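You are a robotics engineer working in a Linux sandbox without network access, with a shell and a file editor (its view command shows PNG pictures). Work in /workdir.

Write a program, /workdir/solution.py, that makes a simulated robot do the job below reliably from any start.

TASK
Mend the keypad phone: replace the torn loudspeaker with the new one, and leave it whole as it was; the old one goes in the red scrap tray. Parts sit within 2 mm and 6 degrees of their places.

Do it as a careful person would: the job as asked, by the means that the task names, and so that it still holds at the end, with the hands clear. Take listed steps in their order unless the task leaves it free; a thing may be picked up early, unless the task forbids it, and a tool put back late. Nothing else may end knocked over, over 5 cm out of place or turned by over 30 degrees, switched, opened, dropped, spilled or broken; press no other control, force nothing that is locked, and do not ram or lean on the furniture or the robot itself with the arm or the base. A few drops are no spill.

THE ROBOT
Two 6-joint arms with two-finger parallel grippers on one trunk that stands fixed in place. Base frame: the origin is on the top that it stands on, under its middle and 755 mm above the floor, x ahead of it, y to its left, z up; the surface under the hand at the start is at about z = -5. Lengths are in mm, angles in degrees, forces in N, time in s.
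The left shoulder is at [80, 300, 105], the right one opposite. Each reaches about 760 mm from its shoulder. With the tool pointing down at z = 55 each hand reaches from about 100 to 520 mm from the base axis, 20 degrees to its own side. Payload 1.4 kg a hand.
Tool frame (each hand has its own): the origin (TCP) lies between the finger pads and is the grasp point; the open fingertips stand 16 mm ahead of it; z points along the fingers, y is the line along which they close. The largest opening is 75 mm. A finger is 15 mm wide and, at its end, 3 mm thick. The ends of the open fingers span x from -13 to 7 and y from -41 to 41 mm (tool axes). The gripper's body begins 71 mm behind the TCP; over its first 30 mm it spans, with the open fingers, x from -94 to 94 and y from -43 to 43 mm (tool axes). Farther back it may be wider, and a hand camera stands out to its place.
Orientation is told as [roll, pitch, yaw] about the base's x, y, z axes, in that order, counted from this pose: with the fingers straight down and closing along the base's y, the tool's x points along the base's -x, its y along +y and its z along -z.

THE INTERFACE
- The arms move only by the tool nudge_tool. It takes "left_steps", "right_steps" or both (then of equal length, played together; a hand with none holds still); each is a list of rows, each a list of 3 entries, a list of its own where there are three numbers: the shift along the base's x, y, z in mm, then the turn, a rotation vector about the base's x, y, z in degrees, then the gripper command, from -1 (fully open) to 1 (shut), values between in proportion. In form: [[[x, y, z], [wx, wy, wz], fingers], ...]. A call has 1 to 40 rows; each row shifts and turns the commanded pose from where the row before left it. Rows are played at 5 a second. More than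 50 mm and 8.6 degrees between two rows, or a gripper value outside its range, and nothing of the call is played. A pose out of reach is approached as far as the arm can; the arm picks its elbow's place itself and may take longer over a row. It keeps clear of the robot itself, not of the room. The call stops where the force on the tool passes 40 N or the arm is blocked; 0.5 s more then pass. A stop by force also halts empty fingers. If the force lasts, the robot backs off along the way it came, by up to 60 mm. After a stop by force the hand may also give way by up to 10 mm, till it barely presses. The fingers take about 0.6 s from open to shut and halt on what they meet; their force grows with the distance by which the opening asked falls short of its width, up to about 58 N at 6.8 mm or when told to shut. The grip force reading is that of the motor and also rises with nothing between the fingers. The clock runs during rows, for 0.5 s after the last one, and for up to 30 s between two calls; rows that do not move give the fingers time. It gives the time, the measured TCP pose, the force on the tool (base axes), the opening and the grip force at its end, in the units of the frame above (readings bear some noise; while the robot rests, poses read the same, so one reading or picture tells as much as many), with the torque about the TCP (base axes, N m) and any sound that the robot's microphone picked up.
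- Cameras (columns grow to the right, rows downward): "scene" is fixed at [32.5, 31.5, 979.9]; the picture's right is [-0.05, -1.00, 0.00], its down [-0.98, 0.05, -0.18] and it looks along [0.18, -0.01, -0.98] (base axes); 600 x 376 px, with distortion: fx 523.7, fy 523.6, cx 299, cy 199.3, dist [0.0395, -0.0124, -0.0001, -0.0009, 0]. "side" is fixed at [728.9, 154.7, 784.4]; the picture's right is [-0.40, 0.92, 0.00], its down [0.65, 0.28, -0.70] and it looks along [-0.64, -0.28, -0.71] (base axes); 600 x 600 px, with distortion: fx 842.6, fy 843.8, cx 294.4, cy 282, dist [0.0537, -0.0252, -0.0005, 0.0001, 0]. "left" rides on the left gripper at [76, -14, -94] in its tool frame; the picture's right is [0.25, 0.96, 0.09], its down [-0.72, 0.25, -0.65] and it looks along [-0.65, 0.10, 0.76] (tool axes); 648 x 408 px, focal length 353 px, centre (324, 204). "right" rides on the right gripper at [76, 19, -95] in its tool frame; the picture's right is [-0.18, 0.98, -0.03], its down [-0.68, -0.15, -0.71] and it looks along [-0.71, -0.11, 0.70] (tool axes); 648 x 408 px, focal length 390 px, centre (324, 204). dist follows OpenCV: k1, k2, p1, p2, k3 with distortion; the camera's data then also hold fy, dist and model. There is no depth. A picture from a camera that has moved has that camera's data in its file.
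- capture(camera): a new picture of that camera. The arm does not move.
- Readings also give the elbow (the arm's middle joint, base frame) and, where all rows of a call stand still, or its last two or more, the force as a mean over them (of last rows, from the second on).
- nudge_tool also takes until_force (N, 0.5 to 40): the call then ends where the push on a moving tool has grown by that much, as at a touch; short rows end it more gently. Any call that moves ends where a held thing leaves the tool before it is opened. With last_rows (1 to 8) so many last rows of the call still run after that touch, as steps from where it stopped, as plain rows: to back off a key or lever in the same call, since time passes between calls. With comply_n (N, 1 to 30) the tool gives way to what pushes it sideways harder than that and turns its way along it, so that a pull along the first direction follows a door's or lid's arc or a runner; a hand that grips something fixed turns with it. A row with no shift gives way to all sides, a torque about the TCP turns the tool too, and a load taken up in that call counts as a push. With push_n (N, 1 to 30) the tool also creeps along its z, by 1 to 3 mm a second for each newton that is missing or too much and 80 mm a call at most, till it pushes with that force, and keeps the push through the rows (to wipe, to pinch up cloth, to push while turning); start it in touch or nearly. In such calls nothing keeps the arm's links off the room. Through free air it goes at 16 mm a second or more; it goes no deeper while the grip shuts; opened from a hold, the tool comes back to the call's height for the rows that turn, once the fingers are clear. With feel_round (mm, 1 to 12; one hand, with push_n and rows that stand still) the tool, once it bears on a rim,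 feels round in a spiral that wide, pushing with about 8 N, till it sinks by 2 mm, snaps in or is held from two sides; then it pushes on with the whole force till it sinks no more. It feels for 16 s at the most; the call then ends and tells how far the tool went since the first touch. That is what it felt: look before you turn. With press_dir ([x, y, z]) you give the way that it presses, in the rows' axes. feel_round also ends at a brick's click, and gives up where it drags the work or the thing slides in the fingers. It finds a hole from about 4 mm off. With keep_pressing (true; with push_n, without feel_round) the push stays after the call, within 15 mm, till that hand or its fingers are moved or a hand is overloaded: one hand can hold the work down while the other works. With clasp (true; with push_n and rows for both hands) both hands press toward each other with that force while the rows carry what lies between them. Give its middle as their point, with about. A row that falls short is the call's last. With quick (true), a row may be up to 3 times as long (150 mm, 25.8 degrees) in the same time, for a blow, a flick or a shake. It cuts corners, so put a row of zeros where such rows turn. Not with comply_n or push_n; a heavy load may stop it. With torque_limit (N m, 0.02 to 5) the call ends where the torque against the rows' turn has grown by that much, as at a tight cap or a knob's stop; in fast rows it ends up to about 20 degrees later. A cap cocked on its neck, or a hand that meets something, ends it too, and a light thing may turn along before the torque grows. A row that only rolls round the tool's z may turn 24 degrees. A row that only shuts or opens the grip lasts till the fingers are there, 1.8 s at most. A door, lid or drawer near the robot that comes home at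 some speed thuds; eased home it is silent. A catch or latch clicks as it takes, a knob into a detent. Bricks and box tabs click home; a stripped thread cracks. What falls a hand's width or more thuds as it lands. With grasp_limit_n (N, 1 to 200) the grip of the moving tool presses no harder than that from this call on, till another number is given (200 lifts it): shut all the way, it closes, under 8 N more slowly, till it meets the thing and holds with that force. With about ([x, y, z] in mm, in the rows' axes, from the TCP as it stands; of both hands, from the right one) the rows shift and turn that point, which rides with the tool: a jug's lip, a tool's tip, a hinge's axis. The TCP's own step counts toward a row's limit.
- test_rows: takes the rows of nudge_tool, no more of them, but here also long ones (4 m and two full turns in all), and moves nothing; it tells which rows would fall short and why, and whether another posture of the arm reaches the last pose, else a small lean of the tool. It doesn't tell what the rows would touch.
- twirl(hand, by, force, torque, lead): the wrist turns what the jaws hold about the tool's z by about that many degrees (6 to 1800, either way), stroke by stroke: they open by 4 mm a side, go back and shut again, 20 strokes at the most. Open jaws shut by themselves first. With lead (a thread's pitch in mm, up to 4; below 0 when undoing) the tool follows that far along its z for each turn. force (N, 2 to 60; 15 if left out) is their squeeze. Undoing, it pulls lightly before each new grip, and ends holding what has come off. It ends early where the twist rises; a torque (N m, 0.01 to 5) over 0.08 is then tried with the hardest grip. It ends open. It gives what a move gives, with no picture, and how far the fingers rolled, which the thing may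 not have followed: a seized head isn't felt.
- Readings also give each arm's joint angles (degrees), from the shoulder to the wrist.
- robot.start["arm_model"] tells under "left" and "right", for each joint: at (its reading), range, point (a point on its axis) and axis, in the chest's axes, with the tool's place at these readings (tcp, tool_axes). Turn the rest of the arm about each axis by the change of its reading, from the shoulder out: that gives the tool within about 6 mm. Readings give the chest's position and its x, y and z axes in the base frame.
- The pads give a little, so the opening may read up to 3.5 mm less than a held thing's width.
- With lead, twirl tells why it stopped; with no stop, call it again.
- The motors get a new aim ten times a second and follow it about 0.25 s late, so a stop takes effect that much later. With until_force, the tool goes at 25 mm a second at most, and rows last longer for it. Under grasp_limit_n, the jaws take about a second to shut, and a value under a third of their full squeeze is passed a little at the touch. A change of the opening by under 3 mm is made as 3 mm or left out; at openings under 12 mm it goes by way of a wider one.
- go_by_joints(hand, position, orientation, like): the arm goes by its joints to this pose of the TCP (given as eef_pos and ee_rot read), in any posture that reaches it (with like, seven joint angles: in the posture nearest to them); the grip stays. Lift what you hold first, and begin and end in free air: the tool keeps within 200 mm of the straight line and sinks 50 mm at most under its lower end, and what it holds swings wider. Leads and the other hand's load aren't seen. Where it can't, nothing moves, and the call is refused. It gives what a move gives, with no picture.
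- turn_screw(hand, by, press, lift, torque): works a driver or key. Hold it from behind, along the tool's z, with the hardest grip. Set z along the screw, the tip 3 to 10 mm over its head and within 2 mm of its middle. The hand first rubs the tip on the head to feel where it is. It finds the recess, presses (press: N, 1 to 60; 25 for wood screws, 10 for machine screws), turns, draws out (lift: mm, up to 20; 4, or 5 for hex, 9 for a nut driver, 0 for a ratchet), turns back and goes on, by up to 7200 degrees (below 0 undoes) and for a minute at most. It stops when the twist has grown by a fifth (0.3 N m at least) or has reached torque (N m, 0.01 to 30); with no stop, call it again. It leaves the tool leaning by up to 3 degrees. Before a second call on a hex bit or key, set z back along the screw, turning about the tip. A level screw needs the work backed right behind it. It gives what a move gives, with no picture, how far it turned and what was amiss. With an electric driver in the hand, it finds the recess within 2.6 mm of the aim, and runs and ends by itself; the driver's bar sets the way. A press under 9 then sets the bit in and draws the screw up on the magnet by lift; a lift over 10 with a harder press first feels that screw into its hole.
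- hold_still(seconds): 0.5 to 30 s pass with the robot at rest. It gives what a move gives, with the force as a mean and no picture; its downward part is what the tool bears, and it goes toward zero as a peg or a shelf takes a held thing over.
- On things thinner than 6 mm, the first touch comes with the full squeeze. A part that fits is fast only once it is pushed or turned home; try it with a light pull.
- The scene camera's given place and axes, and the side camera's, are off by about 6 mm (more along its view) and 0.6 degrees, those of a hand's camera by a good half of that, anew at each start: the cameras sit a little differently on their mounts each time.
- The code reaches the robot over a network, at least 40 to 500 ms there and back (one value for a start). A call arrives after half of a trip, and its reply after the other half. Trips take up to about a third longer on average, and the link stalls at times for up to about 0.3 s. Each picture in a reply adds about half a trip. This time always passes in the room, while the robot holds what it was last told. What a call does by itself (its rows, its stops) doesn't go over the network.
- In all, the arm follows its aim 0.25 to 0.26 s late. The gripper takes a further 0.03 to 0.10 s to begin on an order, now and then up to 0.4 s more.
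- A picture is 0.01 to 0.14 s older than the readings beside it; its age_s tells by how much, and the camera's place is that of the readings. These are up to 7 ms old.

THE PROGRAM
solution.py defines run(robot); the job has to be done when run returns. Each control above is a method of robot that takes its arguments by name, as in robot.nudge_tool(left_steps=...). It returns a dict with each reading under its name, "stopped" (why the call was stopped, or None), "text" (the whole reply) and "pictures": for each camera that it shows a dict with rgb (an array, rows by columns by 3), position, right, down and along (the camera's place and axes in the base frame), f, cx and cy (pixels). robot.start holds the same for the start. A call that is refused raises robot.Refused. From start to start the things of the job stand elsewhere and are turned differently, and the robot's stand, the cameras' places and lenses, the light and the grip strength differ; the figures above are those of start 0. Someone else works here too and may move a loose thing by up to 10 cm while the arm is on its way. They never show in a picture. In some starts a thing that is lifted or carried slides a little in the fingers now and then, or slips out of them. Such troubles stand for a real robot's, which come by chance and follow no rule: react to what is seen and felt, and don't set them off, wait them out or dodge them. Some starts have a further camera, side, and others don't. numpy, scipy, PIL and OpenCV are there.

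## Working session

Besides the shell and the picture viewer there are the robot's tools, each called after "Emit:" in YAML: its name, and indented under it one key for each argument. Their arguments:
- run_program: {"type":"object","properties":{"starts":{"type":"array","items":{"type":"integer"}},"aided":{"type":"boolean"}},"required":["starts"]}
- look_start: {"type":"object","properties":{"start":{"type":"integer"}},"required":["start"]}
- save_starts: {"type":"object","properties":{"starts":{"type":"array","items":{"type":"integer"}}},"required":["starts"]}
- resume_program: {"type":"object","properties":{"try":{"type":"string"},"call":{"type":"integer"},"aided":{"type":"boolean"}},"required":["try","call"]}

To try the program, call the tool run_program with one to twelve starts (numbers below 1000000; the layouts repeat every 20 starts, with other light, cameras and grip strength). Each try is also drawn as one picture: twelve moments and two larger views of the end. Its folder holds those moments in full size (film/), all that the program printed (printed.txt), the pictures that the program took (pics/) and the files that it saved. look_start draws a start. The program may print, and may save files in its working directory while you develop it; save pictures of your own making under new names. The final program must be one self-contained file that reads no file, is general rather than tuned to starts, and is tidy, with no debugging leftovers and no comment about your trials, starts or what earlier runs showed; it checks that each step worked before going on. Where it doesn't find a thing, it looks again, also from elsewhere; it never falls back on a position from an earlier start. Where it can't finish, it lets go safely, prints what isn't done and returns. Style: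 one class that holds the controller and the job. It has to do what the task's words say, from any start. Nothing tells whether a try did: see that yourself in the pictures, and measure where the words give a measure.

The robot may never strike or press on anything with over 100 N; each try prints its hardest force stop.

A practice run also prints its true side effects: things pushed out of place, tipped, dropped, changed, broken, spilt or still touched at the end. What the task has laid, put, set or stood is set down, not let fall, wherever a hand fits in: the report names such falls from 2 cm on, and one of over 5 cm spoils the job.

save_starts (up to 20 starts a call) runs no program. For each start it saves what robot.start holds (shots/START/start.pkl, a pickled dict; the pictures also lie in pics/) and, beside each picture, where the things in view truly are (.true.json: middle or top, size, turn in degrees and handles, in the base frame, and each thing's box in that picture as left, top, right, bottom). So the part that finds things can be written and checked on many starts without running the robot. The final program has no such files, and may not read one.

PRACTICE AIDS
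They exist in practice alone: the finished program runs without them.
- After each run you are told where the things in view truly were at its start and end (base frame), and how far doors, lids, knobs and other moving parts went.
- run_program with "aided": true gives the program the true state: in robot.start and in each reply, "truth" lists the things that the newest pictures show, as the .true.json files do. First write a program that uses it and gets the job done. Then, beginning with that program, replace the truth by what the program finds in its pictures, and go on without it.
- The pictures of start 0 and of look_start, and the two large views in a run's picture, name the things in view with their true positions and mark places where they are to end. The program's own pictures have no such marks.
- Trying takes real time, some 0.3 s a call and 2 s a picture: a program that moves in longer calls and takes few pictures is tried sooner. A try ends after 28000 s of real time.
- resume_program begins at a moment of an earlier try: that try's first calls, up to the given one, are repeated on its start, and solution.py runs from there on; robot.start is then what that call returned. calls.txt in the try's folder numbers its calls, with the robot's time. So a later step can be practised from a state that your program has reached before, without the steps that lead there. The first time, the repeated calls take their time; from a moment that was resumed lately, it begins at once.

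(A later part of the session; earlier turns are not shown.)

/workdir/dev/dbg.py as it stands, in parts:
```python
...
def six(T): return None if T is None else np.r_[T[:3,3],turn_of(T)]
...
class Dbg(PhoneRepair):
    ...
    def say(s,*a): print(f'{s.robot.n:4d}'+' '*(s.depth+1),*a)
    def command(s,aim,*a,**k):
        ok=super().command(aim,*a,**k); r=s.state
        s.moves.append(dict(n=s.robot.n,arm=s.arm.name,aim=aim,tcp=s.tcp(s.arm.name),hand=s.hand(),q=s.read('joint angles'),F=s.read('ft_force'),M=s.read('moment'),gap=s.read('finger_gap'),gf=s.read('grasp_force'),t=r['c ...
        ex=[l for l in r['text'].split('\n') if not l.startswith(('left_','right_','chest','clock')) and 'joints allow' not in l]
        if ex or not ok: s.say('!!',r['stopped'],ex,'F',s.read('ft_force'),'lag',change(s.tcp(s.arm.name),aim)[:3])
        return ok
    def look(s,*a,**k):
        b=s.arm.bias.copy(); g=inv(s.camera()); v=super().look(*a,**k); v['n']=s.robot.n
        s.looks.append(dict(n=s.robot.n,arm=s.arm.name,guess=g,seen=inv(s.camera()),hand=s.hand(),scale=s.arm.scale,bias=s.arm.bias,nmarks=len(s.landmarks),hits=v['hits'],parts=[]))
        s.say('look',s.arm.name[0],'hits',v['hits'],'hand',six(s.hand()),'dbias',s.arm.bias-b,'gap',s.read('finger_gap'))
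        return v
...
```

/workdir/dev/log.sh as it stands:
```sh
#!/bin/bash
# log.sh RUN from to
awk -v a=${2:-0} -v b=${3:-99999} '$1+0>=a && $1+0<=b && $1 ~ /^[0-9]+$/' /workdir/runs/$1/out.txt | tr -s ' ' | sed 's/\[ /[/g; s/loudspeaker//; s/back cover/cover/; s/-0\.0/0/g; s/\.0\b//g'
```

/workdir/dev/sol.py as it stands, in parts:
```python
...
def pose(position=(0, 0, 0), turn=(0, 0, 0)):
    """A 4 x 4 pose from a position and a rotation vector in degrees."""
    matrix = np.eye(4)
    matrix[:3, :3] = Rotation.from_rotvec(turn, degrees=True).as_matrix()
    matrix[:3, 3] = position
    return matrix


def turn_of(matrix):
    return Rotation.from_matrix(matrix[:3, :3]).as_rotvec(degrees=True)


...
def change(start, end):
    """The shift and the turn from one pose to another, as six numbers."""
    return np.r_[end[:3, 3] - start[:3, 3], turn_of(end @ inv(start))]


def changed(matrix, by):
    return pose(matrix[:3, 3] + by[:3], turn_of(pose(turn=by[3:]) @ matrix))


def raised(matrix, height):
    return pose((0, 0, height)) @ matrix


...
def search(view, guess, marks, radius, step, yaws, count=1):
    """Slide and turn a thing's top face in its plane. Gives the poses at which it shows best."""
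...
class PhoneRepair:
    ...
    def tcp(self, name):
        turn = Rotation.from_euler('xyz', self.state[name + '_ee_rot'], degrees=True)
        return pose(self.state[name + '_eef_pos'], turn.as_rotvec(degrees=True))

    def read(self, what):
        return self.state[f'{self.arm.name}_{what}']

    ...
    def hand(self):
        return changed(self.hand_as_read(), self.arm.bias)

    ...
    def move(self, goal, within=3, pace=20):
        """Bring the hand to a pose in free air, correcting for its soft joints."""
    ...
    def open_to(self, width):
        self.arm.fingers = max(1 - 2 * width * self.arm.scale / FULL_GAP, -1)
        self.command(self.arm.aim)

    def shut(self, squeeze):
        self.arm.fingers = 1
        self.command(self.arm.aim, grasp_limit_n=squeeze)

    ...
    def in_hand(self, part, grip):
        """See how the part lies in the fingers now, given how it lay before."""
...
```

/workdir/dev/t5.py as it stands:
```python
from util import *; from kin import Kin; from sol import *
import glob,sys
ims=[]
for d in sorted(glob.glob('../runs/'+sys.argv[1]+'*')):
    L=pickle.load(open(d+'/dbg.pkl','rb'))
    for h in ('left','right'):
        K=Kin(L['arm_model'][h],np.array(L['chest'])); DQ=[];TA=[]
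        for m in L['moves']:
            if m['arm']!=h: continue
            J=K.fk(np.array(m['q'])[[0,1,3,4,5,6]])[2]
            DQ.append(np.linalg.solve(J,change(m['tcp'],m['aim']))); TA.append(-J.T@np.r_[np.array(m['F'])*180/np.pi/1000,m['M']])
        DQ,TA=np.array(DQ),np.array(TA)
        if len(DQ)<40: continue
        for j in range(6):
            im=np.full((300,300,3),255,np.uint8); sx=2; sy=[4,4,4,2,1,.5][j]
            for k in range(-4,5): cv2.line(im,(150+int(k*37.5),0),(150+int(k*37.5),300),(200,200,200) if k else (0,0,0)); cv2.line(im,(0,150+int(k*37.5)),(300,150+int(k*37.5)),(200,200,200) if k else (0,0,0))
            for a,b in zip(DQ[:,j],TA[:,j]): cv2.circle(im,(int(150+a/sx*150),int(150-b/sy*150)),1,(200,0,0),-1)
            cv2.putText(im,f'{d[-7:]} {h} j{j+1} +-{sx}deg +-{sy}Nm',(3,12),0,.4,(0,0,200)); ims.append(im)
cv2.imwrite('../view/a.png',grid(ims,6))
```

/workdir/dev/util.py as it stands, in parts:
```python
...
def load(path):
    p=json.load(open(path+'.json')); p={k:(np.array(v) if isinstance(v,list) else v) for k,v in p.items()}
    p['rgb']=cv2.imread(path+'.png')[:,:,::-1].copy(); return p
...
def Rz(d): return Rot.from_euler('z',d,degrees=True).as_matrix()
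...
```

View /workdir/view/a.png

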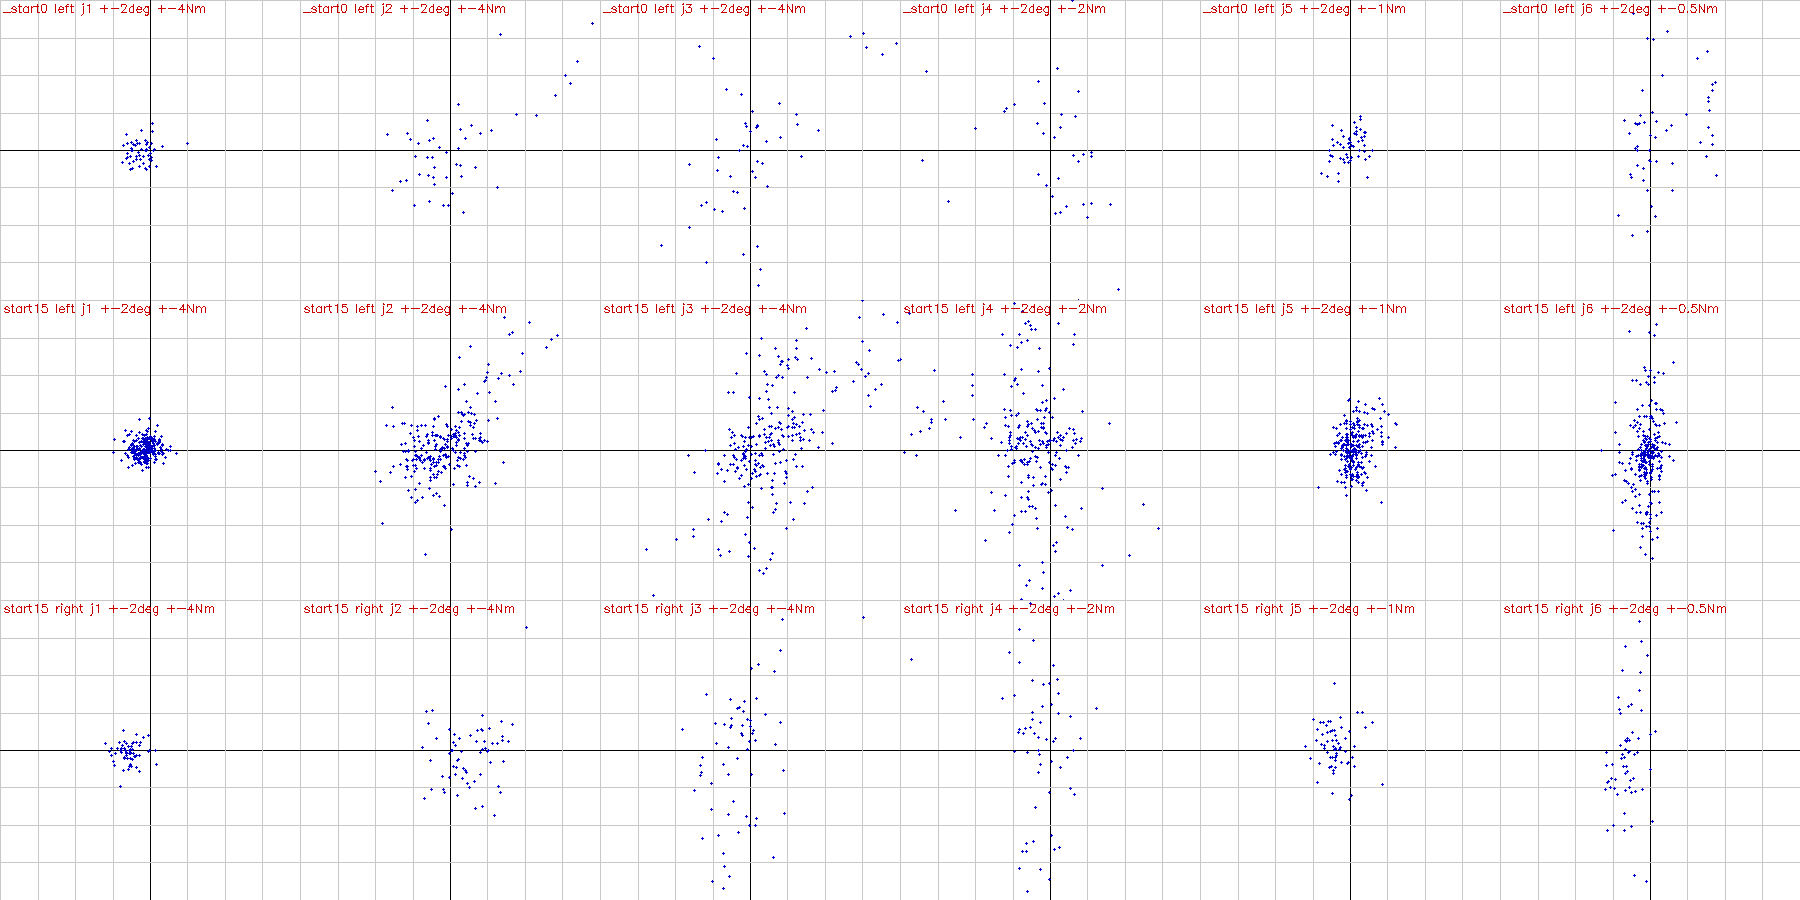

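```bash
cd /workdir && cat > solution.py <<'EOF'
import sys; sys.path.insert(0,'/workdir/dev')
import dbg
from dbg import *
def job(s):
    p=s.cover; T=s.robot.truth; say=s.say; s.say=lambda *a:None
    for depth in (5.5,7,10,8.5,6,9,5,7.5):
        s.open_to(66); s.move(raised(p.seat,4),1.5); s.look(); s.move(raised(p.seat,-depth),1,4); s.look(); s.shut(30)
        g=s.in_hand(p,inv(s.hand())@p.seat); a=s.arm.aim
        for k in range(25):
            F,M=s.read('ft_force'),s.read('moment'); s.command(raised(s.arm.aim,2),pace=2)
            if 'pop' in s.state['text']: break
        s.move(raised(p.seat,6)@inv(g),1,4); g2=s.in_hand(p,g)
        say('depth',g[2,3].round(1),'pop at',2*k+2,F,M,'cover',T['back cover']['centre'],'body',T['phone body']['centre'])
        s.move(raised(p.seat,5)@inv(g2),.7,4); o=[]
        for k in range(16):
            s.command(raised(s.arm.aim,-4),pace=2); c='click' in s.state['text']; o.append(round(float((s.hand()@g2)[2,3]),1))
            if c or s.state['stopped']: break
        F,M=s.read('ft_force'),s.read('moment'); s.in_hand(p,g2)
        say('   push',o,c,F,M,six(p.pose)); s.command(a)
        if not c: break
def run(robot): dbg.run(robot,job,('011_start0',35))
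EOF
```

```text
(no output)
```

Emit:
resume_program:
  try: "011_start0"
  call: 35
  aided: true

```text
start 0: the program ran to its end; ended at 82 s after 47 calls; force stops 0; side effects: keypad cover is still touched; picture: runs/012_start0/film.png
truly, at the start (base frame, mm): new loudspeaker middle [205.0, -163.0, 11.0], turned -94.0 degrees; phone body middle [257.0, -40.0, 21.0], turned -94.0 degrees; back cover middle [257.0, -40.0, 28.0], turned -94.0 degrees; red scrap tray top [301.0, -170.0, 5.0], turned -94.0 degrees; parcel scale tare button middle [475.0, -275.0, 14.0], slid to -0.0 (shut 0.0, open 2.0); bare phone case middle [332.0, 355.0, 1.0], turned -90.0 degrees; empty yellow-topped sleeve middle [316.0, 244.0, -4.0]; sponge middle [256.0, -308.0, 11.0]; scrap tray middle [301.0, -170.0, 12.0], turned -94.0 degrees; sealer time dial middle [421.0, 482.0, 29.0], turned to -45.0 degrees (shut -45.0, open 45.0); parcel scale middle [575.0, -295.0, 4.0], turned -134.0 degrees; bare phone case middle [308.0, 465.0, 1.0], turned -96.0 degrees; curing lamp start key middle [518.0, -89.0, 58.0], slid to -0.0 (shut 0.0, open 2.0); sealer arm middle [579.0, 470.0, 147.0], turned to -20.0 degrees (shut -20.0, open 0.0); heat sealer middle [583.0, 382.0, 52.0], turned -94.0 degrees; print key middle [563.0, 93.0, 78.0], slid to -0.0 (shut 0.0, open 2.0)
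truly, at the end (base frame, mm): new loudspeaker middle [205.0, -163.0, 11.0], turned -94.0 degrees; phone body middle [257.0, -40.0, 21.0], turned -94.0 degrees; back cover middle [257.0, -40.0, 28.0], turned -94.0 degrees; red scrap tray top [301.0, -170.0, 5.0], turned -94.0 degrees; repair board middle [296.0, -43.0, 7.0], turned -94.0 degrees; parcel scale tare button middle [475.0, -275.0, 14.0], slid to -0.0 (shut 0.0, open 2.0); scrap tray middle [301.0, -170.0, 12.0], turned -94.0 degrees; sponge middle [256.0, -308.0, 11.0]; parcel scale middle [575.0, -295.0, 4.0], turned -134.0 degrees; curing lamp start key middle [518.0, -89.0, 58.0], slid to -0.0 (shut 0.0, open 2.0); empty yellow-topped sleeve middle [316.0, 244.0, -4.0]; curing lamp drawer middle [550.0, -59.0, 8.0], slid to 0.0 (shut 0.0, open 175.0); curing lamp middle [585.0, -62.0, 26.0], turned -94.0 degrees; print key middle [563.0, 93.0, 78.0], slid to -0.0 (shut 0.0, open 2.0); curing lamp plug middle [747.0, -143.0, 85.0], turned -94.0 degrees; label printer middle [584.0, 119.0, 36.0], turned -94.0 degrees
truly, parts that move: parcel scale tare button slides from 0 (shut) to 2 (open) mm: -0 at the start, -0 to -0 on the way, -0 at the end; sealer time dial turns from -45 (shut) to 45 (open) degrees: -45 at the start, -45 to -45 on the way, -45 at the end; curing lamp start key slides from 0 (shut) to 2 (open) mm: -0 at the start, -0 to -0 on the way, -0 at the end; sealer arm turns from -20 (shut) to 0 (open) degrees: -20 at the start, -20 to -20 on the way, -20 at the end; print key slides from 0 (shut) to 2 (open) mm: -0 at the start, -0 to -0 on the way, -0 at the end; label printer lid turns from 0 (shut) to 105 (open) degrees: -0 at the start, -0 to -0 on the way, -0 at the end; curing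 lamp drawer slides from 0 (shut) to 175 (open) mm: 0 at the start, 0 to 0 on the way, 0 at the end
 
calls 82 looks 5 sim 81.9 real 46 clicks 0
```

```bash
cd /workdir && dev/log.sh 012_start0
```

```text
 59 depth 6.4 pop at 12 [-5, 5.2, -4.9] [-0.4, 0.05, 0.09] cover [258, -40, 34] body [258, -40, 26]
 81 push [38.5, 38.2, 37.5, 37.6, 37.4, 37.1, 36.9, 36.7, 36.4, 36.1, 35.9, 35.3, 35.4, 34.8, 34.4, 34.1] False [1.1, 0.7, 22.3] [0.47, -0.21, 0.03] [-0.1 -0.1 36.9 -0.3 0.4 0]
```

```bash
cd /workdir && sed -n '48,66p' runs/012_start0/calls.txt | cut -c1-200; cat > solution.py <<'EOF'
import sys; sys.path.insert(0,'/workdir/dev')
import dbg
from dbg import *
def job(s):
    p=s.cover; T=s.robot.truth; say=s.say; s.say=lambda *a:say(*a) if a[0]=='!!' else None
    for name,d,kw,sq in (('comply',(0,0,1.5,0,0,0),dict(comply_n=1),30),('plain',(0,0,1.5,0,0,0),{},30),('soft',(0,0,1.5,0,0,0),{},10),('in',(-.3,.5,1.5,0,0,0),{},30),('out',(.3,-.5,1.5,0,0,0),{},30),
          ('pitch+',(0,0,.7,0,.4,0),{},50),('pitch-',(0,0,.7,0,-.4,0),{},50),('roll+',(0,0,.3,.3,0,0),{},30),('roll-',(0,0,.3,-.3,0,0),{},30),('jerk',(0,0,20,0,0,0),{},30)):
        s.open_to(66); s.move(raised(p.seat,4),1.5); s.look(); s.move(raised(p.seat,-8),1,4); s.look(); s.shut(sq)
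        g=s.in_hand(p,inv(s.hand())@p.seat); a=s.arm.aim; z0=p.pose[2,3]
        for k in range(25):
            F,M=s.read('ft_force'),s.read('moment'); s.command(changed(s.arm.aim,np.array(d)),pace=20,**kw)
            if 'pop' in s.state['text'] or s.hand()[2,3]>36: break
        if kw: s.arm.aim=s.tcp('left')
        g2=s.in_hand(p,g); s.move(raised(p.seat,5)@inv(g2),.7,4); g2=s.in_hand(p,g2)
        say(name,z0.round(1),'pop at',k+1,F,M,'cover',T['back cover']['centre'],'body',T['phone body']['centre'])
        for k in range(10):
            s.command(raised(s.arm.aim,-8),pace=4); c='click' in s.state['text']
            if c or s.state['stopped']: break
        s.command(changed(s.tcp('left'),np.array([0,0,2,0,0,0.])))
def run(robot): dbg.run(robot,job,('011_start0',35))
EOF
```

```text
48 53.0 s nudge_tool
49 53.8 s nudge_tool
50 54.5 s nudge_tool
51 55.5 s nudge_tool
52 56.3 s nudge_tool
53 57.1 s nudge_tool
54 57.9 s nudge_tool
55 58.7 s nudge_tool
56 59.5 s nudge_tool
57 60.2 s nudge_tool
58 61.0 s nudge_tool
59 61.1 s capture
60 62.0 s nudge_tool
61 62.8 s nudge_tool
62 63.5 s nudge_tool
63 64.3 s nudge_tool
64 65.1 s nudge_tool
65 66.0 s nudge_tool
66 67.0 s nudge_tool
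```

Emit:
resume_program:
  try: "011_start0"
  call: 35
  aided: true

```text
start 0: the program ran to its end; ended at 122 s after 101 calls; force stops 0; side effects: none; picture: runs/013_start0/film.png
truly, at the start (base frame, mm): new loudspeaker middle [205.0, -163.0, 11.0], turned -94.0 degrees; phone body middle [257.0, -40.0, 21.0], turned -94.0 degrees; back cover middle [257.0, -40.0, 28.0], turned -94.0 degrees; red scrap tray top [301.0, -170.0, 5.0], turned -94.0 degrees; parcel scale tare button middle [475.0, -275.0, 14.0], slid to -0.0 (shut 0.0, open 2.0); bare phone case middle [332.0, 355.0, 1.0], turned -90.0 degrees; empty yellow-topped sleeve middle [316.0, 244.0, -4.0]; sponge middle [256.0, -308.0, 11.0]; scrap tray middle [301.0, -170.0, 12.0], turned -94.0 degrees; sealer time dial middle [421.0, 482.0, 29.0], turned to -45.0 degrees (shut -45.0, open 45.0); parcel scale middle [575.0, -295.0, 4.0], turned -134.0 degrees; bare phone case middle [308.0, 465.0, 1.0], turned -96.0 degrees; curing lamp start key middle [518.0, -89.0, 58.0], slid to -0.0 (shut 0.0, open 2.0); sealer arm middle [579.0, 470.0, 147.0], turned to -20.0 degrees (shut -20.0, open 0.0); heat sealer middle [583.0, 382.0, 52.0], turned -94.0 degrees; print key middle [563.0, 93.0, 78.0], slid to -0.0 (shut 0.0, open 2.0)
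truly, at the end (base frame, mm): new loudspeaker middle [205.0, -163.0, 11.0], turned -94.0 degrees; phone body middle [257.0, -40.0, 21.0], turned -94.0 degrees; back cover middle [257.0, -40.0, 28.0], turned -95.0 degrees; red scrap tray top [301.0, -170.0, 5.0], turned -94.0 degrees; repair board middle [297.0, -43.0, 7.0], turned -94.0 degrees; parcel scale tare button middle [475.0, -275.0, 14.0], slid to -0.0 (shut 0.0, open 2.0); scrap tray middle [301.0, -170.0, 12.0], turned -94.0 degrees; sponge middle [256.0, -308.0, 11.0]; parcel scale middle [575.0, -295.0, 4.0], turned -134.0 degrees; curing lamp start key middle [518.0, -89.0, 58.0], slid to -0.0 (shut 0.0, open 2.0); curing lamp drawer middle [550.0, -59.0, 8.0], slid to 0.0 (shut 0.0, open 175.0); empty yellow-topped sleeve middle [316.0, 244.0, -4.0]; curing lamp middle [585.0, -62.0, 26.0], turned -94.0 degrees; print key middle [563.0, 93.0, 78.0], slid to -0.0 (shut 0.0, open 2.0); curing lamp plug middle [747.0, -143.0, 85.0], turned -94.0 degrees; label printer middle [584.0, 119.0, 36.0], turned -94.0 degrees
truly, parts that move: parcel scale tare button slides from 0 (shut) to 2 (open) mm: -0 at the start, -0 to -0 on the way, -0 at the end; sealer time dial turns from -45 (shut) to 45 (open) degrees: -45 at the start, -45 to -45 on the way, -45 at the end; curing lamp start key slides from 0 (shut) to 2 (open) mm: -0 at the start, -0 to -0 on the way, -0 at the end; sealer arm turns from -20 (shut) to 0 (open) degrees: -20 at the start, -20 to -20 on the way, -20 at the end; print key slides from 0 (shut) to 2 (open) mm: -0 at the start, -0 to -0 on the way, -0 at the end; curing lamp drawer slides from 0 (shut) to 175 (open) mm: 0 at the start, 0 to 0 on the way, 0 at the end
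         ~~~~~~~~~~~~~~~~^^^
  File "solution.py", line 14, in job
    g2=s.in_hand(p,g); s.move(raised(p.seat,5)@inv(g2),.7,4); g2=s.in_hand(p,g2)
  File "/workdir/dev/sol.py", line 513, in in_hand
    raise Trouble(f'the {part.name} slipped from the fingers')
sol.Trouble: the back cover slipped from the fingers 
calls 136 looks 14 sim 122.3 real 92 clicks 0
```

```bash
cd /workdir && dev/log.sh 013_start0 | cut -c1-200
```

```text
 50 !! None ['heard: pop'] F [1.9, -3.6, -1.7] lag [1.1 -0.2 5.2]
 55 comply 36.9 pop at 6 [-3.3, 4.8, -4.5] [-0.13, 0.07, 01] cover [259, -40, 33] body [259, -40, 26]
 61 !! None ['heard: snap'] F [3.4, -3.4, 17.7] lag [0.7 3.2 -43.3]
 82 !! None ['heard: pop'] F [0.3, -0.6, -0.6] lag [0 1.8 -0.5]
 99 plain 36.9 pop at 4 [-1.6, 3.1, -1.8] [02, 0.13, 03] cover [257, -39, 35] body [257, -40, 21]
 103 !! None ['heard: snap'] F [5.8, -6.5, 11.1] lag [1.3 1.2 -28]
 135 !! stopped in row 1 (left hand): the held thing left the tool; the commanded pose is now the measured one ['stopped in row 1 (left hand): the held thing left the tool; the commanded pose is now t
```

```bash
cd /workdir && sed -i "s/'click'/'snap'/; s/('soft',(0,0,1.5,0,0,0),{},10),/('plain',(0,0,1.5,0,0,0),{},30),/; s/(('comply',(0,0,1.5,0,0,0),dict(comply_n=1),30),/(('pitch+',(0,0,.7,0,.4,0),{},50),/" solution.py && sed -i "s/'click'/'snap'/" dev/tail.py dev/dbg.py
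```

```text
(no output)
```

Emit:
resume_program:
  try: "011_start0"
  call: 35
  aided: true

```text
start 0: the program ran to its end; ended at 230 s after 241 calls; force stops 0; side effects: keypad cover is still touched; picture: runs/014_start0/film.png
truly, at the start (base frame, mm): new loudspeaker middle [205.0, -163.0, 11.0], turned -94.0 degrees; phone body middle [257.0, -40.0, 21.0], turned -94.0 degrees; back cover middle [257.0, -40.0, 28.0], turned -94.0 degrees; red scrap tray top [301.0, -170.0, 5.0], turned -94.0 degrees; parcel scale tare button middle [475.0, -275.0, 14.0], slid to -0.0 (shut 0.0, open 2.0); bare phone case middle [332.0, 355.0, 1.0], turned -90.0 degrees; empty yellow-topped sleeve middle [316.0, 244.0, -4.0]; sponge middle [256.0, -308.0, 11.0]; scrap tray middle [301.0, -170.0, 12.0], turned -94.0 degrees; sealer time dial middle [421.0, 482.0, 29.0], turned to -45.0 degrees (shut -45.0, open 45.0); parcel scale middle [575.0, -295.0, 4.0], turned -134.0 degrees; bare phone case middle [308.0, 465.0, 1.0], turned -96.0 degrees; curing lamp start key middle [518.0, -89.0, 58.0], slid to -0.0 (shut 0.0, open 2.0); sealer arm middle [579.0, 470.0, 147.0], turned to -20.0 degrees (shut -20.0, open 0.0); heat sealer middle [583.0, 382.0, 52.0], turned -94.0 degrees; print key middle [563.0, 93.0, 78.0], slid to -0.0 (shut 0.0, open 2.0)
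truly, at the end (base frame, mm): new loudspeaker middle [205.0, -163.0, 11.0], turned -94.0 degrees; phone body middle [257.0, -40.0, 21.0], turned -94.0 degrees; back cover middle [258.0, -43.0, 36.0], turned -94.0 degrees; red scrap tray top [301.0, -170.0, 5.0], turned -94.0 degrees; repair board middle [296.0, -43.0, 7.0], turned -94.0 degrees; parcel scale tare button middle [475.0, -275.0, 14.0], slid to -0.0 (shut 0.0, open 2.0); scrap tray middle [301.0, -170.0, 12.0], turned -94.0 degrees; sponge middle [256.0, -308.0, 11.0]; parcel scale middle [575.0, -295.0, 4.0], turned -134.0 degrees; curing lamp start key middle [518.0, -89.0, 58.0], slid to -0.0 (shut 0.0, open 2.0); curing lamp drawer middle [550.0, -59.0, 8.0], slid to 0.0 (shut 0.0, open 175.0); empty yellow-topped sleeve middle [316.0, 244.0, -4.0]; curing lamp middle [585.0, -62.0, 26.0], turned -94.0 degrees; print key middle [563.0, 93.0, 78.0], slid to -0.0 (shut 0.0, open 2.0); curing lamp plug middle [747.0, -143.0, 85.0], turned -94.0 degrees; label printer middle [584.0, 119.0, 36.0], turned -94.0 degrees
truly, parts that move: parcel scale tare button slides from 0 (shut) to 2 (open) mm: -0 at the start, -0 to -0 on the way, -0 at the end; sealer time dial turns from -45 (shut) to 45 (open) degrees: -45 at the start, -45 to -45 on the way, -45 at the end; curing lamp start key slides from 0 (shut) to 2 (open) mm: -0 at the start, -0 to -0 on the way, -0 at the end; sealer arm turns from -20 (shut) to 0 (open) degrees: -20 at the start, -20 to -20 on the way, -20 at the end; print key slides from 0 (shut) to 2 (open) mm: -0 at the start, -0 to -0 on the way, -0 at the end; curing lamp drawer slides from 0 (shut) to 175 (open) mm: 0 at the start, 0 to 0 on the way, 0 at the end
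         ~~~~~~~~~~~~~~~~^^^
  File "solution.py", line 14, in job
    g2=s.in_hand(p,g); s.move(raised(p.seat,5)@inv(g2),.7,4); g2=s.in_hand(p,g2)
  File "/workdir/dev/sol.py", line 513, in in_hand
    raise Trouble(f'the {part.name} slipped from the fingers')
sol.Trouble: the back cover slipped from the fingers 
calls 276 looks 29 sim 230.1 real 239 clicks 4
```

```bash
cd /workdir && dev/log.sh 014_start0 | cut -c1-200
```

```text
 60 !! None ['heard: pop'] F [-0.8, 0.7, -0.7] lag [-1 0.4 3.2]
 77 pitch+ 36.9 pop at 16 [-4.2, 3.4, -4] [-0.29, -0.36, 0.12] cover [253, -39, 32] body [257, -40, 21]
 107 plain 38.8 pop at 8 [0.2, 0.7, -0.6] [08, 01, 01] cover [257, -41, 33] body [257, -40, 21]
 111 !! None ['heard: snap'] F [4.5, -5.9, 13.3] lag [0.1 0.5 -25.2]
 137 !! None ['heard: pop'] F [-0.8, 1.7, -3.6] lag [0.2 -0.7 12.5]
 151 plain 36.9 pop at 10 [-3.1, 5.1, -8.3] [-0.18, 0.09, 0] cover [257, -40, 33] body [257, -40, 21]
 155 !! None ['heard: snap'] F [3.6, -5, 12.5] lag [-0.2 0.9 -23.6]
 194 !! None ['heard: pop'] F [-2.3, 5.1, -3.3] lag [-0.5 0.3 3]
 204 in 36.9 pop at 21 [2.1, -3.8, -10.9] [-0.17, 0.23, 09] cover [258, -40, 33] body [257, -40, 21]
 208 !! None ['heard: snap'] F [2, -3.5, 11.1] lag [0.5 2.3 -28.6]
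 224 !! None ['heard: pop'] F [-1.9, 2.3, -1.3] lag [1.5 -0.8 3.8]
 231 out 36.9 pop at 7 [-3.8, 4.4, -4.8] [-0.56, 03, 0.06] cover [258, -39, 33] body [258, -39, 25]
 238 !! None ['heard: snap'] F [2.8, -1.8, 19.3] lag [1.3 1.9 -45.6]
 275 !! None ['heard: pop'] F [-6.1, 6.7, -2.7] lag [-2.2 0.8 4.3]
```

```bash
cd /workdir/dev && sed -i 's/sx=2; sy=\[4,4,4,2,1,.5\]\[j\]/sx=[2,8,8,8,2,2][j]; sy=[4,12,8,4,2,.5][j]/' t5.py && python3 t5.py '01[34]'
```

```text
(no output)
```

View /workdir/view/a.png

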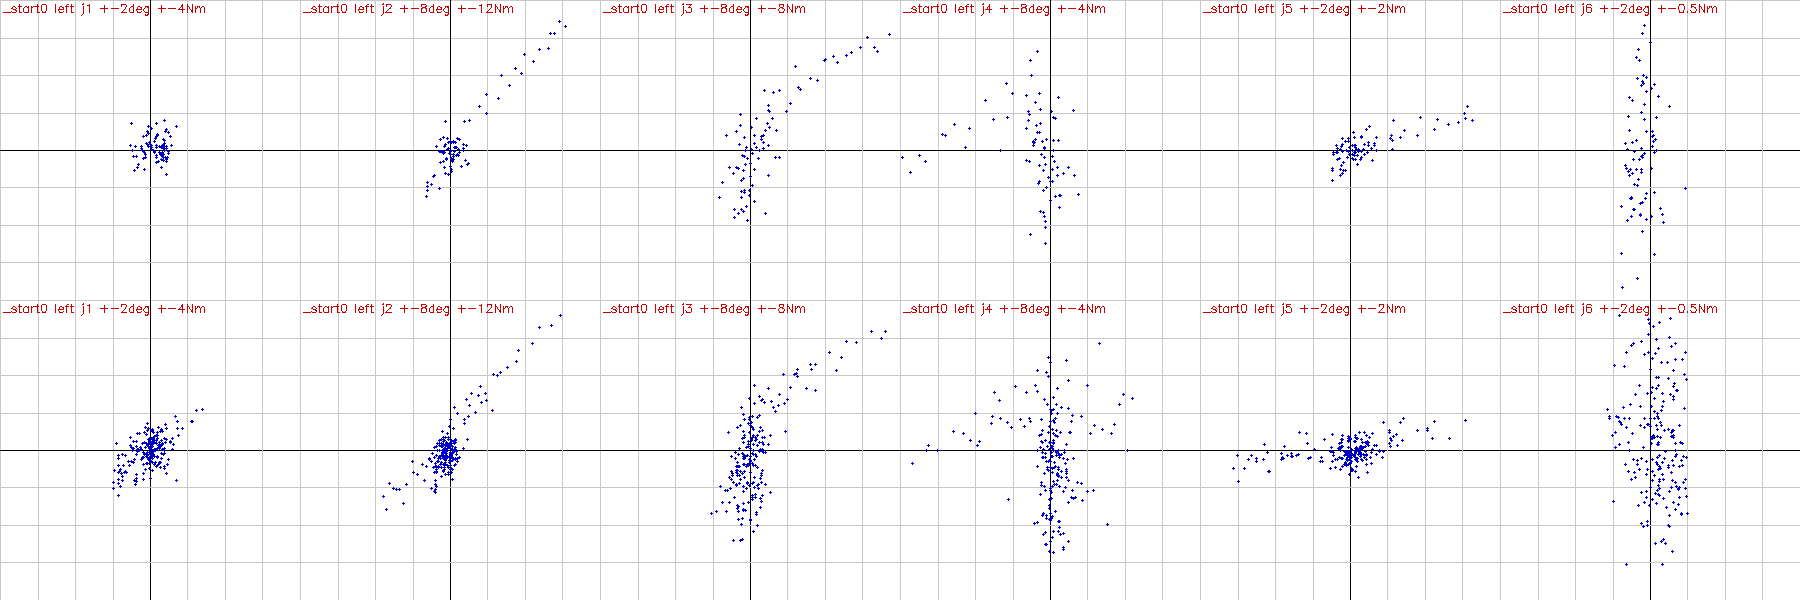

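```bash
cd /workdir/dev && cat > t6.py <<'EOF'
from util import *; from kin import Kin; from sol import *
import glob,sys,re
KP=np.radians([80,80,80,10,10,10.])
for d in sorted(glob.glob('../runs/'+sys.argv[1]+'*')):
    L=pickle.load(open(d+'/dbg.pkl','rb')); ev={int(l[:4]):re.search('heard: (\w+)',l)[1] for l in open(d+'/out.txt') if 'heard' in l}
    M=L['moves']
    for a,m in zip(M,M[1:]):
        if m['n'] in ev:
            K=Kin(L['arm_model'][m['arm']],np.array(L['chest'])); J=K.fk(np.array(a['q'])[[0,1,3,4,5,6]])[2]; o=[]
            for aim in (a['aim'],m['aim']):
                w=np.linalg.solve(J.T,KP*np.linalg.solve(J,change(a['tcp'],aim))); w[:3]*=np.pi/180*1000; w[3:]+=np.cross((0,0,.016),w[:3]); o.append(w)
            print(d[-10:],m['n'],ev[m['n']],o[0][:3].round(1),o[0][3:],'next Fz',o[1][2].round(1))
EOF
python3 t6.py '01[1-4]' 2>/dev/null
```

```text
011_start0 50 pop [ 4.  -3.6  4.4] [ 1.04  0.85 -0.2 ] next Fz 8.0
11_start15 50 pop [ 5.5 -6.   6.1] [ 1.63  1.17 -0.32] next Fz 9.5
11_start15 90 pop [ 2.4 -2.6  5.7] [ 0.79  0.41 -0.14] next Fz 9.1
013_start0 50 pop [  9.4 -12.1   7.8] [ 3.29  2.14 -0.57] next Fz 9.1
013_start0 61 snap [-14.1  18.3 -22.4] [-5.37 -3.19  0.97] next Fz -29.2
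013_start0 82 pop [-1.   2.3  0.2] [-0.54 -0.3   0.07] next Fz 1.6
013_start0 103 snap [ -4.6   6.  -11.5] [-1.89 -0.99  0.31] next Fz -18.6
014_start0 60 pop [ 4.7 -3.7  4.9] [ 0.96  0.99 -0.33] next Fz 7.0
014_start0 111 snap [-11.7  15.8 -13.7] [-4.32 -2.63  0.77] next Fz -21.0
014_start0 137 pop [  9.  -12.8  11. ] [ 3.55  2.01 -0.55] next Fz 12.4
014_start0 155 snap [-10.5  14.1 -12.4] [-3.97 -2.44  0.72] next Fz -19.6
014_start0 194 pop [-6.8  9.7  9. ] [-1.87 -1.71  0.45] next Fz 9.5
014_start0 208 snap [ -8.3  11.7 -13.7] [-3.39 -1.91  0.6 ] next Fz -20.6
014_start0 224 pop [ 5.8 -7.8  5.8] [ 2.1   1.22 -0.38] next Fz 8.1
014_start0 238 snap [-17.7  23.  -25.1] [-6.7  -4.02  1.3 ] next Fz -31.8
014_start0 275 pop [ 2.4 -0.8  4. ] [ 0.18  0.56 -0.09] next Fz 6.2
```

```bash
cd /workdir/dev && cat > t7.py <<'EOF'
from util import *; from kin import Kin; from sol import *
import glob,sys,re
np.set_printoptions(precision=1,suppress=True,linewidth=250,floatmode='fixed')
d=glob.glob('../runs/'+sys.argv[1]+'*')[0]; L=pickle.load(open(d+'/dbg.pkl','rb')); R=eval(sys.argv[2])
for m in L['moves']:
    if m['n'] in R:
        K=Kin(L['arm_model'][m['arm']],np.array(L['chest'])); q=np.array(m['q'])[[0,1,3,4,5,6]]
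        q0=K.ik(m['tcp'][:3,3],m['tcp'][:3,:3],q); dq=K.ik(m['aim'][:3,3],m['aim'][:3,:3],q)-q0; Z=Rz(-q[0]); lag=change(m['tcp'],m['aim'])
        print(re.sub(r'\[ ','[',re.sub(' +',' ',f"{m['n']} lag {Z@lag[:3]} {Z@lag[3:]} dq {dq} F {Z@m['F']} 10M {Z@m['M']*10} rot {turn_of(m['hand'])} g {m['gap']}")))
for l in L['looks']:
    if l['n'] in R: print(l['n'],'look',l['hand'][:3,3],turn_of(l['hand']),'bias',l['bias'])
EOF
python3 t7.py 012 '[47,59,81]+list(range(48,54))+list(range(64,81,2))'; python3 t7.py 014 'list(range(128,138,2))+list(range(175,195,3))'
```

```text
47 lag [0.6 -1.6 4.8] [-0.3 0.2 0.2] dq [-0.2 -0.2 -0.8 0.6 -0.1 -0.0] F [2.3 6.2 -4.2] 10M [-2.1 3.2 0.6] rot [0.4 0.4 -0.5] g 49.9
48 lag [1.3 -2.2 7.0] [-0.5 0.3 0.3] dq [-0.3 -0.5 -0.9 0.8 -0.2 -0.1] F [5.1 13.0 -4.9] 10M [-3.7 3.8 0.4] rot [0.6 0.5 -0.6] g 49.9
49 lag [0.5 -1.8 8.6] [-0.8 0.4 0.2] dq [-0.2 -0.8 -0.8 0.7 -0.1 -0.0] F [1.3 7.1 -4.9] 10M [-1.9 3.5 0.9] rot [0.8 0.7 -0.5] g 49.9
50 lag [1.3 -0.5 5.9] [-0.5 0.3 0.2] dq [-0.3 -0.8 -0.2 0.4 -0.2 -0.1] F [0.7 0.2 -2.0] 10M [-0.3 0.4 0.2] rot [0.6 0.5 -0.5] g 49.9
51 lag [0.1 -0.6 1.8] [-0.6 0.1 -0.2] dq [0.0 -0.5 0.3 -0.3 0.1 -0.2] F [-4.2 -9.1 2.8] 10M [0.7 -0.3 0.7] rot [0.4 0.4 -0.4] g 49.9
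52 lag [0.8 -1.1 4.7] [-0.9 0.3 -0.0] dq [-0.1 -0.9 0.2 -0.3 0.0 -0.2] F [0.8 -0.5 -2.3] 10M [-0.2 0.4 0.1] rot [0.4 -0.0 -0.7] g 49.9
53 lag [1.3 -1.8 5.4] [-0.6 0.2 0.1] dq [-0.3 -0.5 -0.4 0.3 -0.0 -0.1] F [-3.4 -12.5 0.1] 10M [1.2 0.5 -0.4] rot [-0.1 -0.4 -0.7] g 49.9
64 lag [0.5 -0.3 3.0] [-0.5 0.3 -0.2] dq [-0.1 -0.6 0.2 -0.2 -0.1 -0.3] F [-0.5 -0.3 -0.5] 10M [0.2 -0.2 -0.3] rot [0.5 0.4 -0.2] g 49.9
66 lag [1.0 0.1 -2.1] [-0.1 0.2 0.1] dq [-0.2 -0.2 0.8 -0.7 -0.1 -0.1] F [-1.9 -5.1 2.6] 10M [0.1 -0.7 0.1] rot [0.3 0.1 -0.5] g 49.9
68 lag [1.2 -0.0 -9.6] [0.1 -0.0 -0.0] dq [-0.2 0.4 1.5 -1.8 -0.0 -0.2] F [-1.9 -5.6 7.5] 10M [-0.2 -1.5 0.1] rot [-0.0 0.0 -0.4] g 49.9
70 lag [1.3 -0.4 -17.1] [0.6 -0.5 0.0] dq [-0.1 1.4 1.8 -2.5 0.2 -0.0] F [-0.7 -6.2 10.0] 10M [0.1 -2.2 0.0] rot [-0.6 -0.1 -0.5] g 49.9
72 lag [1.5 -0.8 -24.7] [1.1 -0.7 0.1] dq [-0.1 2.4 2.0 -3.1 0.3 0.0] F [0.1 -0.1 11.2] 10M [1.6 -1.9 -0.2] rot [-1.1 -0.4 -0.6] g 49.9
74 lag [0.8 -0.7 -32.2] [1.4 -1.1 0.1] dq [0.1 3.2 2.4 -3.9 0.6 0.2] F [-0.1 -1.7 14.2] 10M [0.8 -2.6 -0.1] rot [-1.6 -0.4 -0.6] g 49.9
76 lag [1.4 -0.9 -39.4] [1.6 -1.3 0.1] dq [0.1 4.0 2.9 -4.9 0.7 0.2] F [-0.1 0.2 18.4] 10M [0.7 -3.6 0.2] rot [-1.9 -0.5 -0.6] g 49.9
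78 lag [1.7 -0.8 -47.0] [2.2 -1.6 0.0] dq [0.1 5.1 2.9 -5.4 0.9 0.1] F [0.9 -2.4 20.3] 10M [0.9 -4.4 0.2] rot [-2.6 -0.8 -0.5] g 49.9
80 lag [1.4 -0.7 -54.3] [2.4 -2.0 0.0] dq [0.2 6.0 3.2 -6.2 1.1 0.2] F [1.2 -0.5 22.3] 10M [1.1 -5.0 0.3] rot [-3.0 -0.8 -0.5] g 49.9
59 look [-0.3  0.0 36.5] [ 0.3 -0.2 -0.5] bias [ 5.5 -1.3 -3.8 -0.0 -1.2 -2.8]
81 look [-0.8 -0.1 30.9] [-3.1 -0.6 -0.2] bias [ 6.2  0.2 -0.6 -0.1 -1.1 -2.6]
128 lag [-0.4 0.0 3.1] [-0.3 0.1 0.2] dq [0.0 -0.5 0.0 0.1 0.0 0.3] F [1.0 0.6 -1.7] 10M [0.3 0.4 -0.2] rot [0.0 0.0 -0.1] g 49.9
130 lag [-1.3 -0.2 6.1] [-0.3 0.1 0.2] dq [0.1 -0.5 -0.7 0.8 0.0 0.3] F [0.2 0.2 -2.7] 10M [0.5 0.7 0.3] rot [0.0 0.0 -0.1] g 49.9
132 lag [-0.5 -1.0 8.9] [-0.6 0.3 0.3] dq [-0.0 -0.7 -1.0 1.0 -0.1 0.3] F [4.1 11.0 -7.8] 10M [-0.8 1.5 -0.2] rot [0.3 0.1 -0.2] g 49.9
134 lag [-0.6 -1.0 11.6] [-0.5 0.2 0.3] dq [-0.0 -0.7 -1.6 1.7 -0.0 0.3] F [1.2 4.8 -6.9] 10M [-0.3 1.4 -0.1] rot [0.2 0.1 -0.2] g 49.9
136 lag [-0.8 -1.1 14.5] [-0.5 0.2 0.3] dq [0.0 -0.7 -2.2 2.3 -0.0 0.3] F [2.4 5.5 -8.3] 10M [-0.3 2.0 0.0] rot [0.2 0.1 -0.2] g 49.9
175 lag [0.3 1.5 2.2] [0.1 -0.0 0.1] dq [0.0 -0.4 0.1 0.3 0.0 0.1] F [0.2 0.4 -0.5] 10M [-0.3 0.5 0.0] rot [0.1 0.1 -0.0] g 49.9
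178 lag [0.8 2.8 6.6] [-0.0 -0.1 0.1] dq [0.1 -0.9 -0.1 1.0 0.1 0.1] F [-1.8 -4.2 -1.4] 10M [0.2 0.2 -0.7] rot [0.1 0.2 -0.0] g 49.9
181 lag [0.2 4.3 11.1] [-0.0 -0.1 -0.0] dq [0.2 -1.3 -0.4 1.8 0.1 0.2] F [1.1 5.3 -5.2] 10M [2.1 -0.1 -0.2] rot [0.1 0.2 0.1] g 49.9
184 lag [1.6 6.0 15.1] [0.1 -0.0 0.1] dq [0.1 -1.9 -0.5 2.4 0.0 0.1] F [-1.1 -2.9 -4.8] 10M [2.5 -0.2 -0.6] rot [0.1 0.1 -0.0] g 49.9
187 lag [2.0 7.5 19.6] [0.1 -0.0 -0.0] dq [0.1 -2.4 -0.7 3.2 0.0 0.1] F [3.0 8.8 -9.9] 10M [1.0 1.0 -0.9] rot [0.1 0.1 0.1] g 49.9
190 lag [3.1 8.8 23.6] [0.1 -0.0 0.1] dq [-0.0 -2.9 -0.9 3.8 0.0 0.1] F [-2.1 -3.6 -8.9] 10M [0.8 1.2 -0.8] rot [0.1 0.1 -0.0] g 49.9
193 lag [3.6 10.5 27.9] [0.2 0.0 0.1] dq [-0.0 -3.3 -1.2 4.6 -0.1 0.0] F [-1.9 -3.9 -10.9] 10M [0.9 2.7 -0.9] rot [0.1 0.0 -0.0] g 49.9
```

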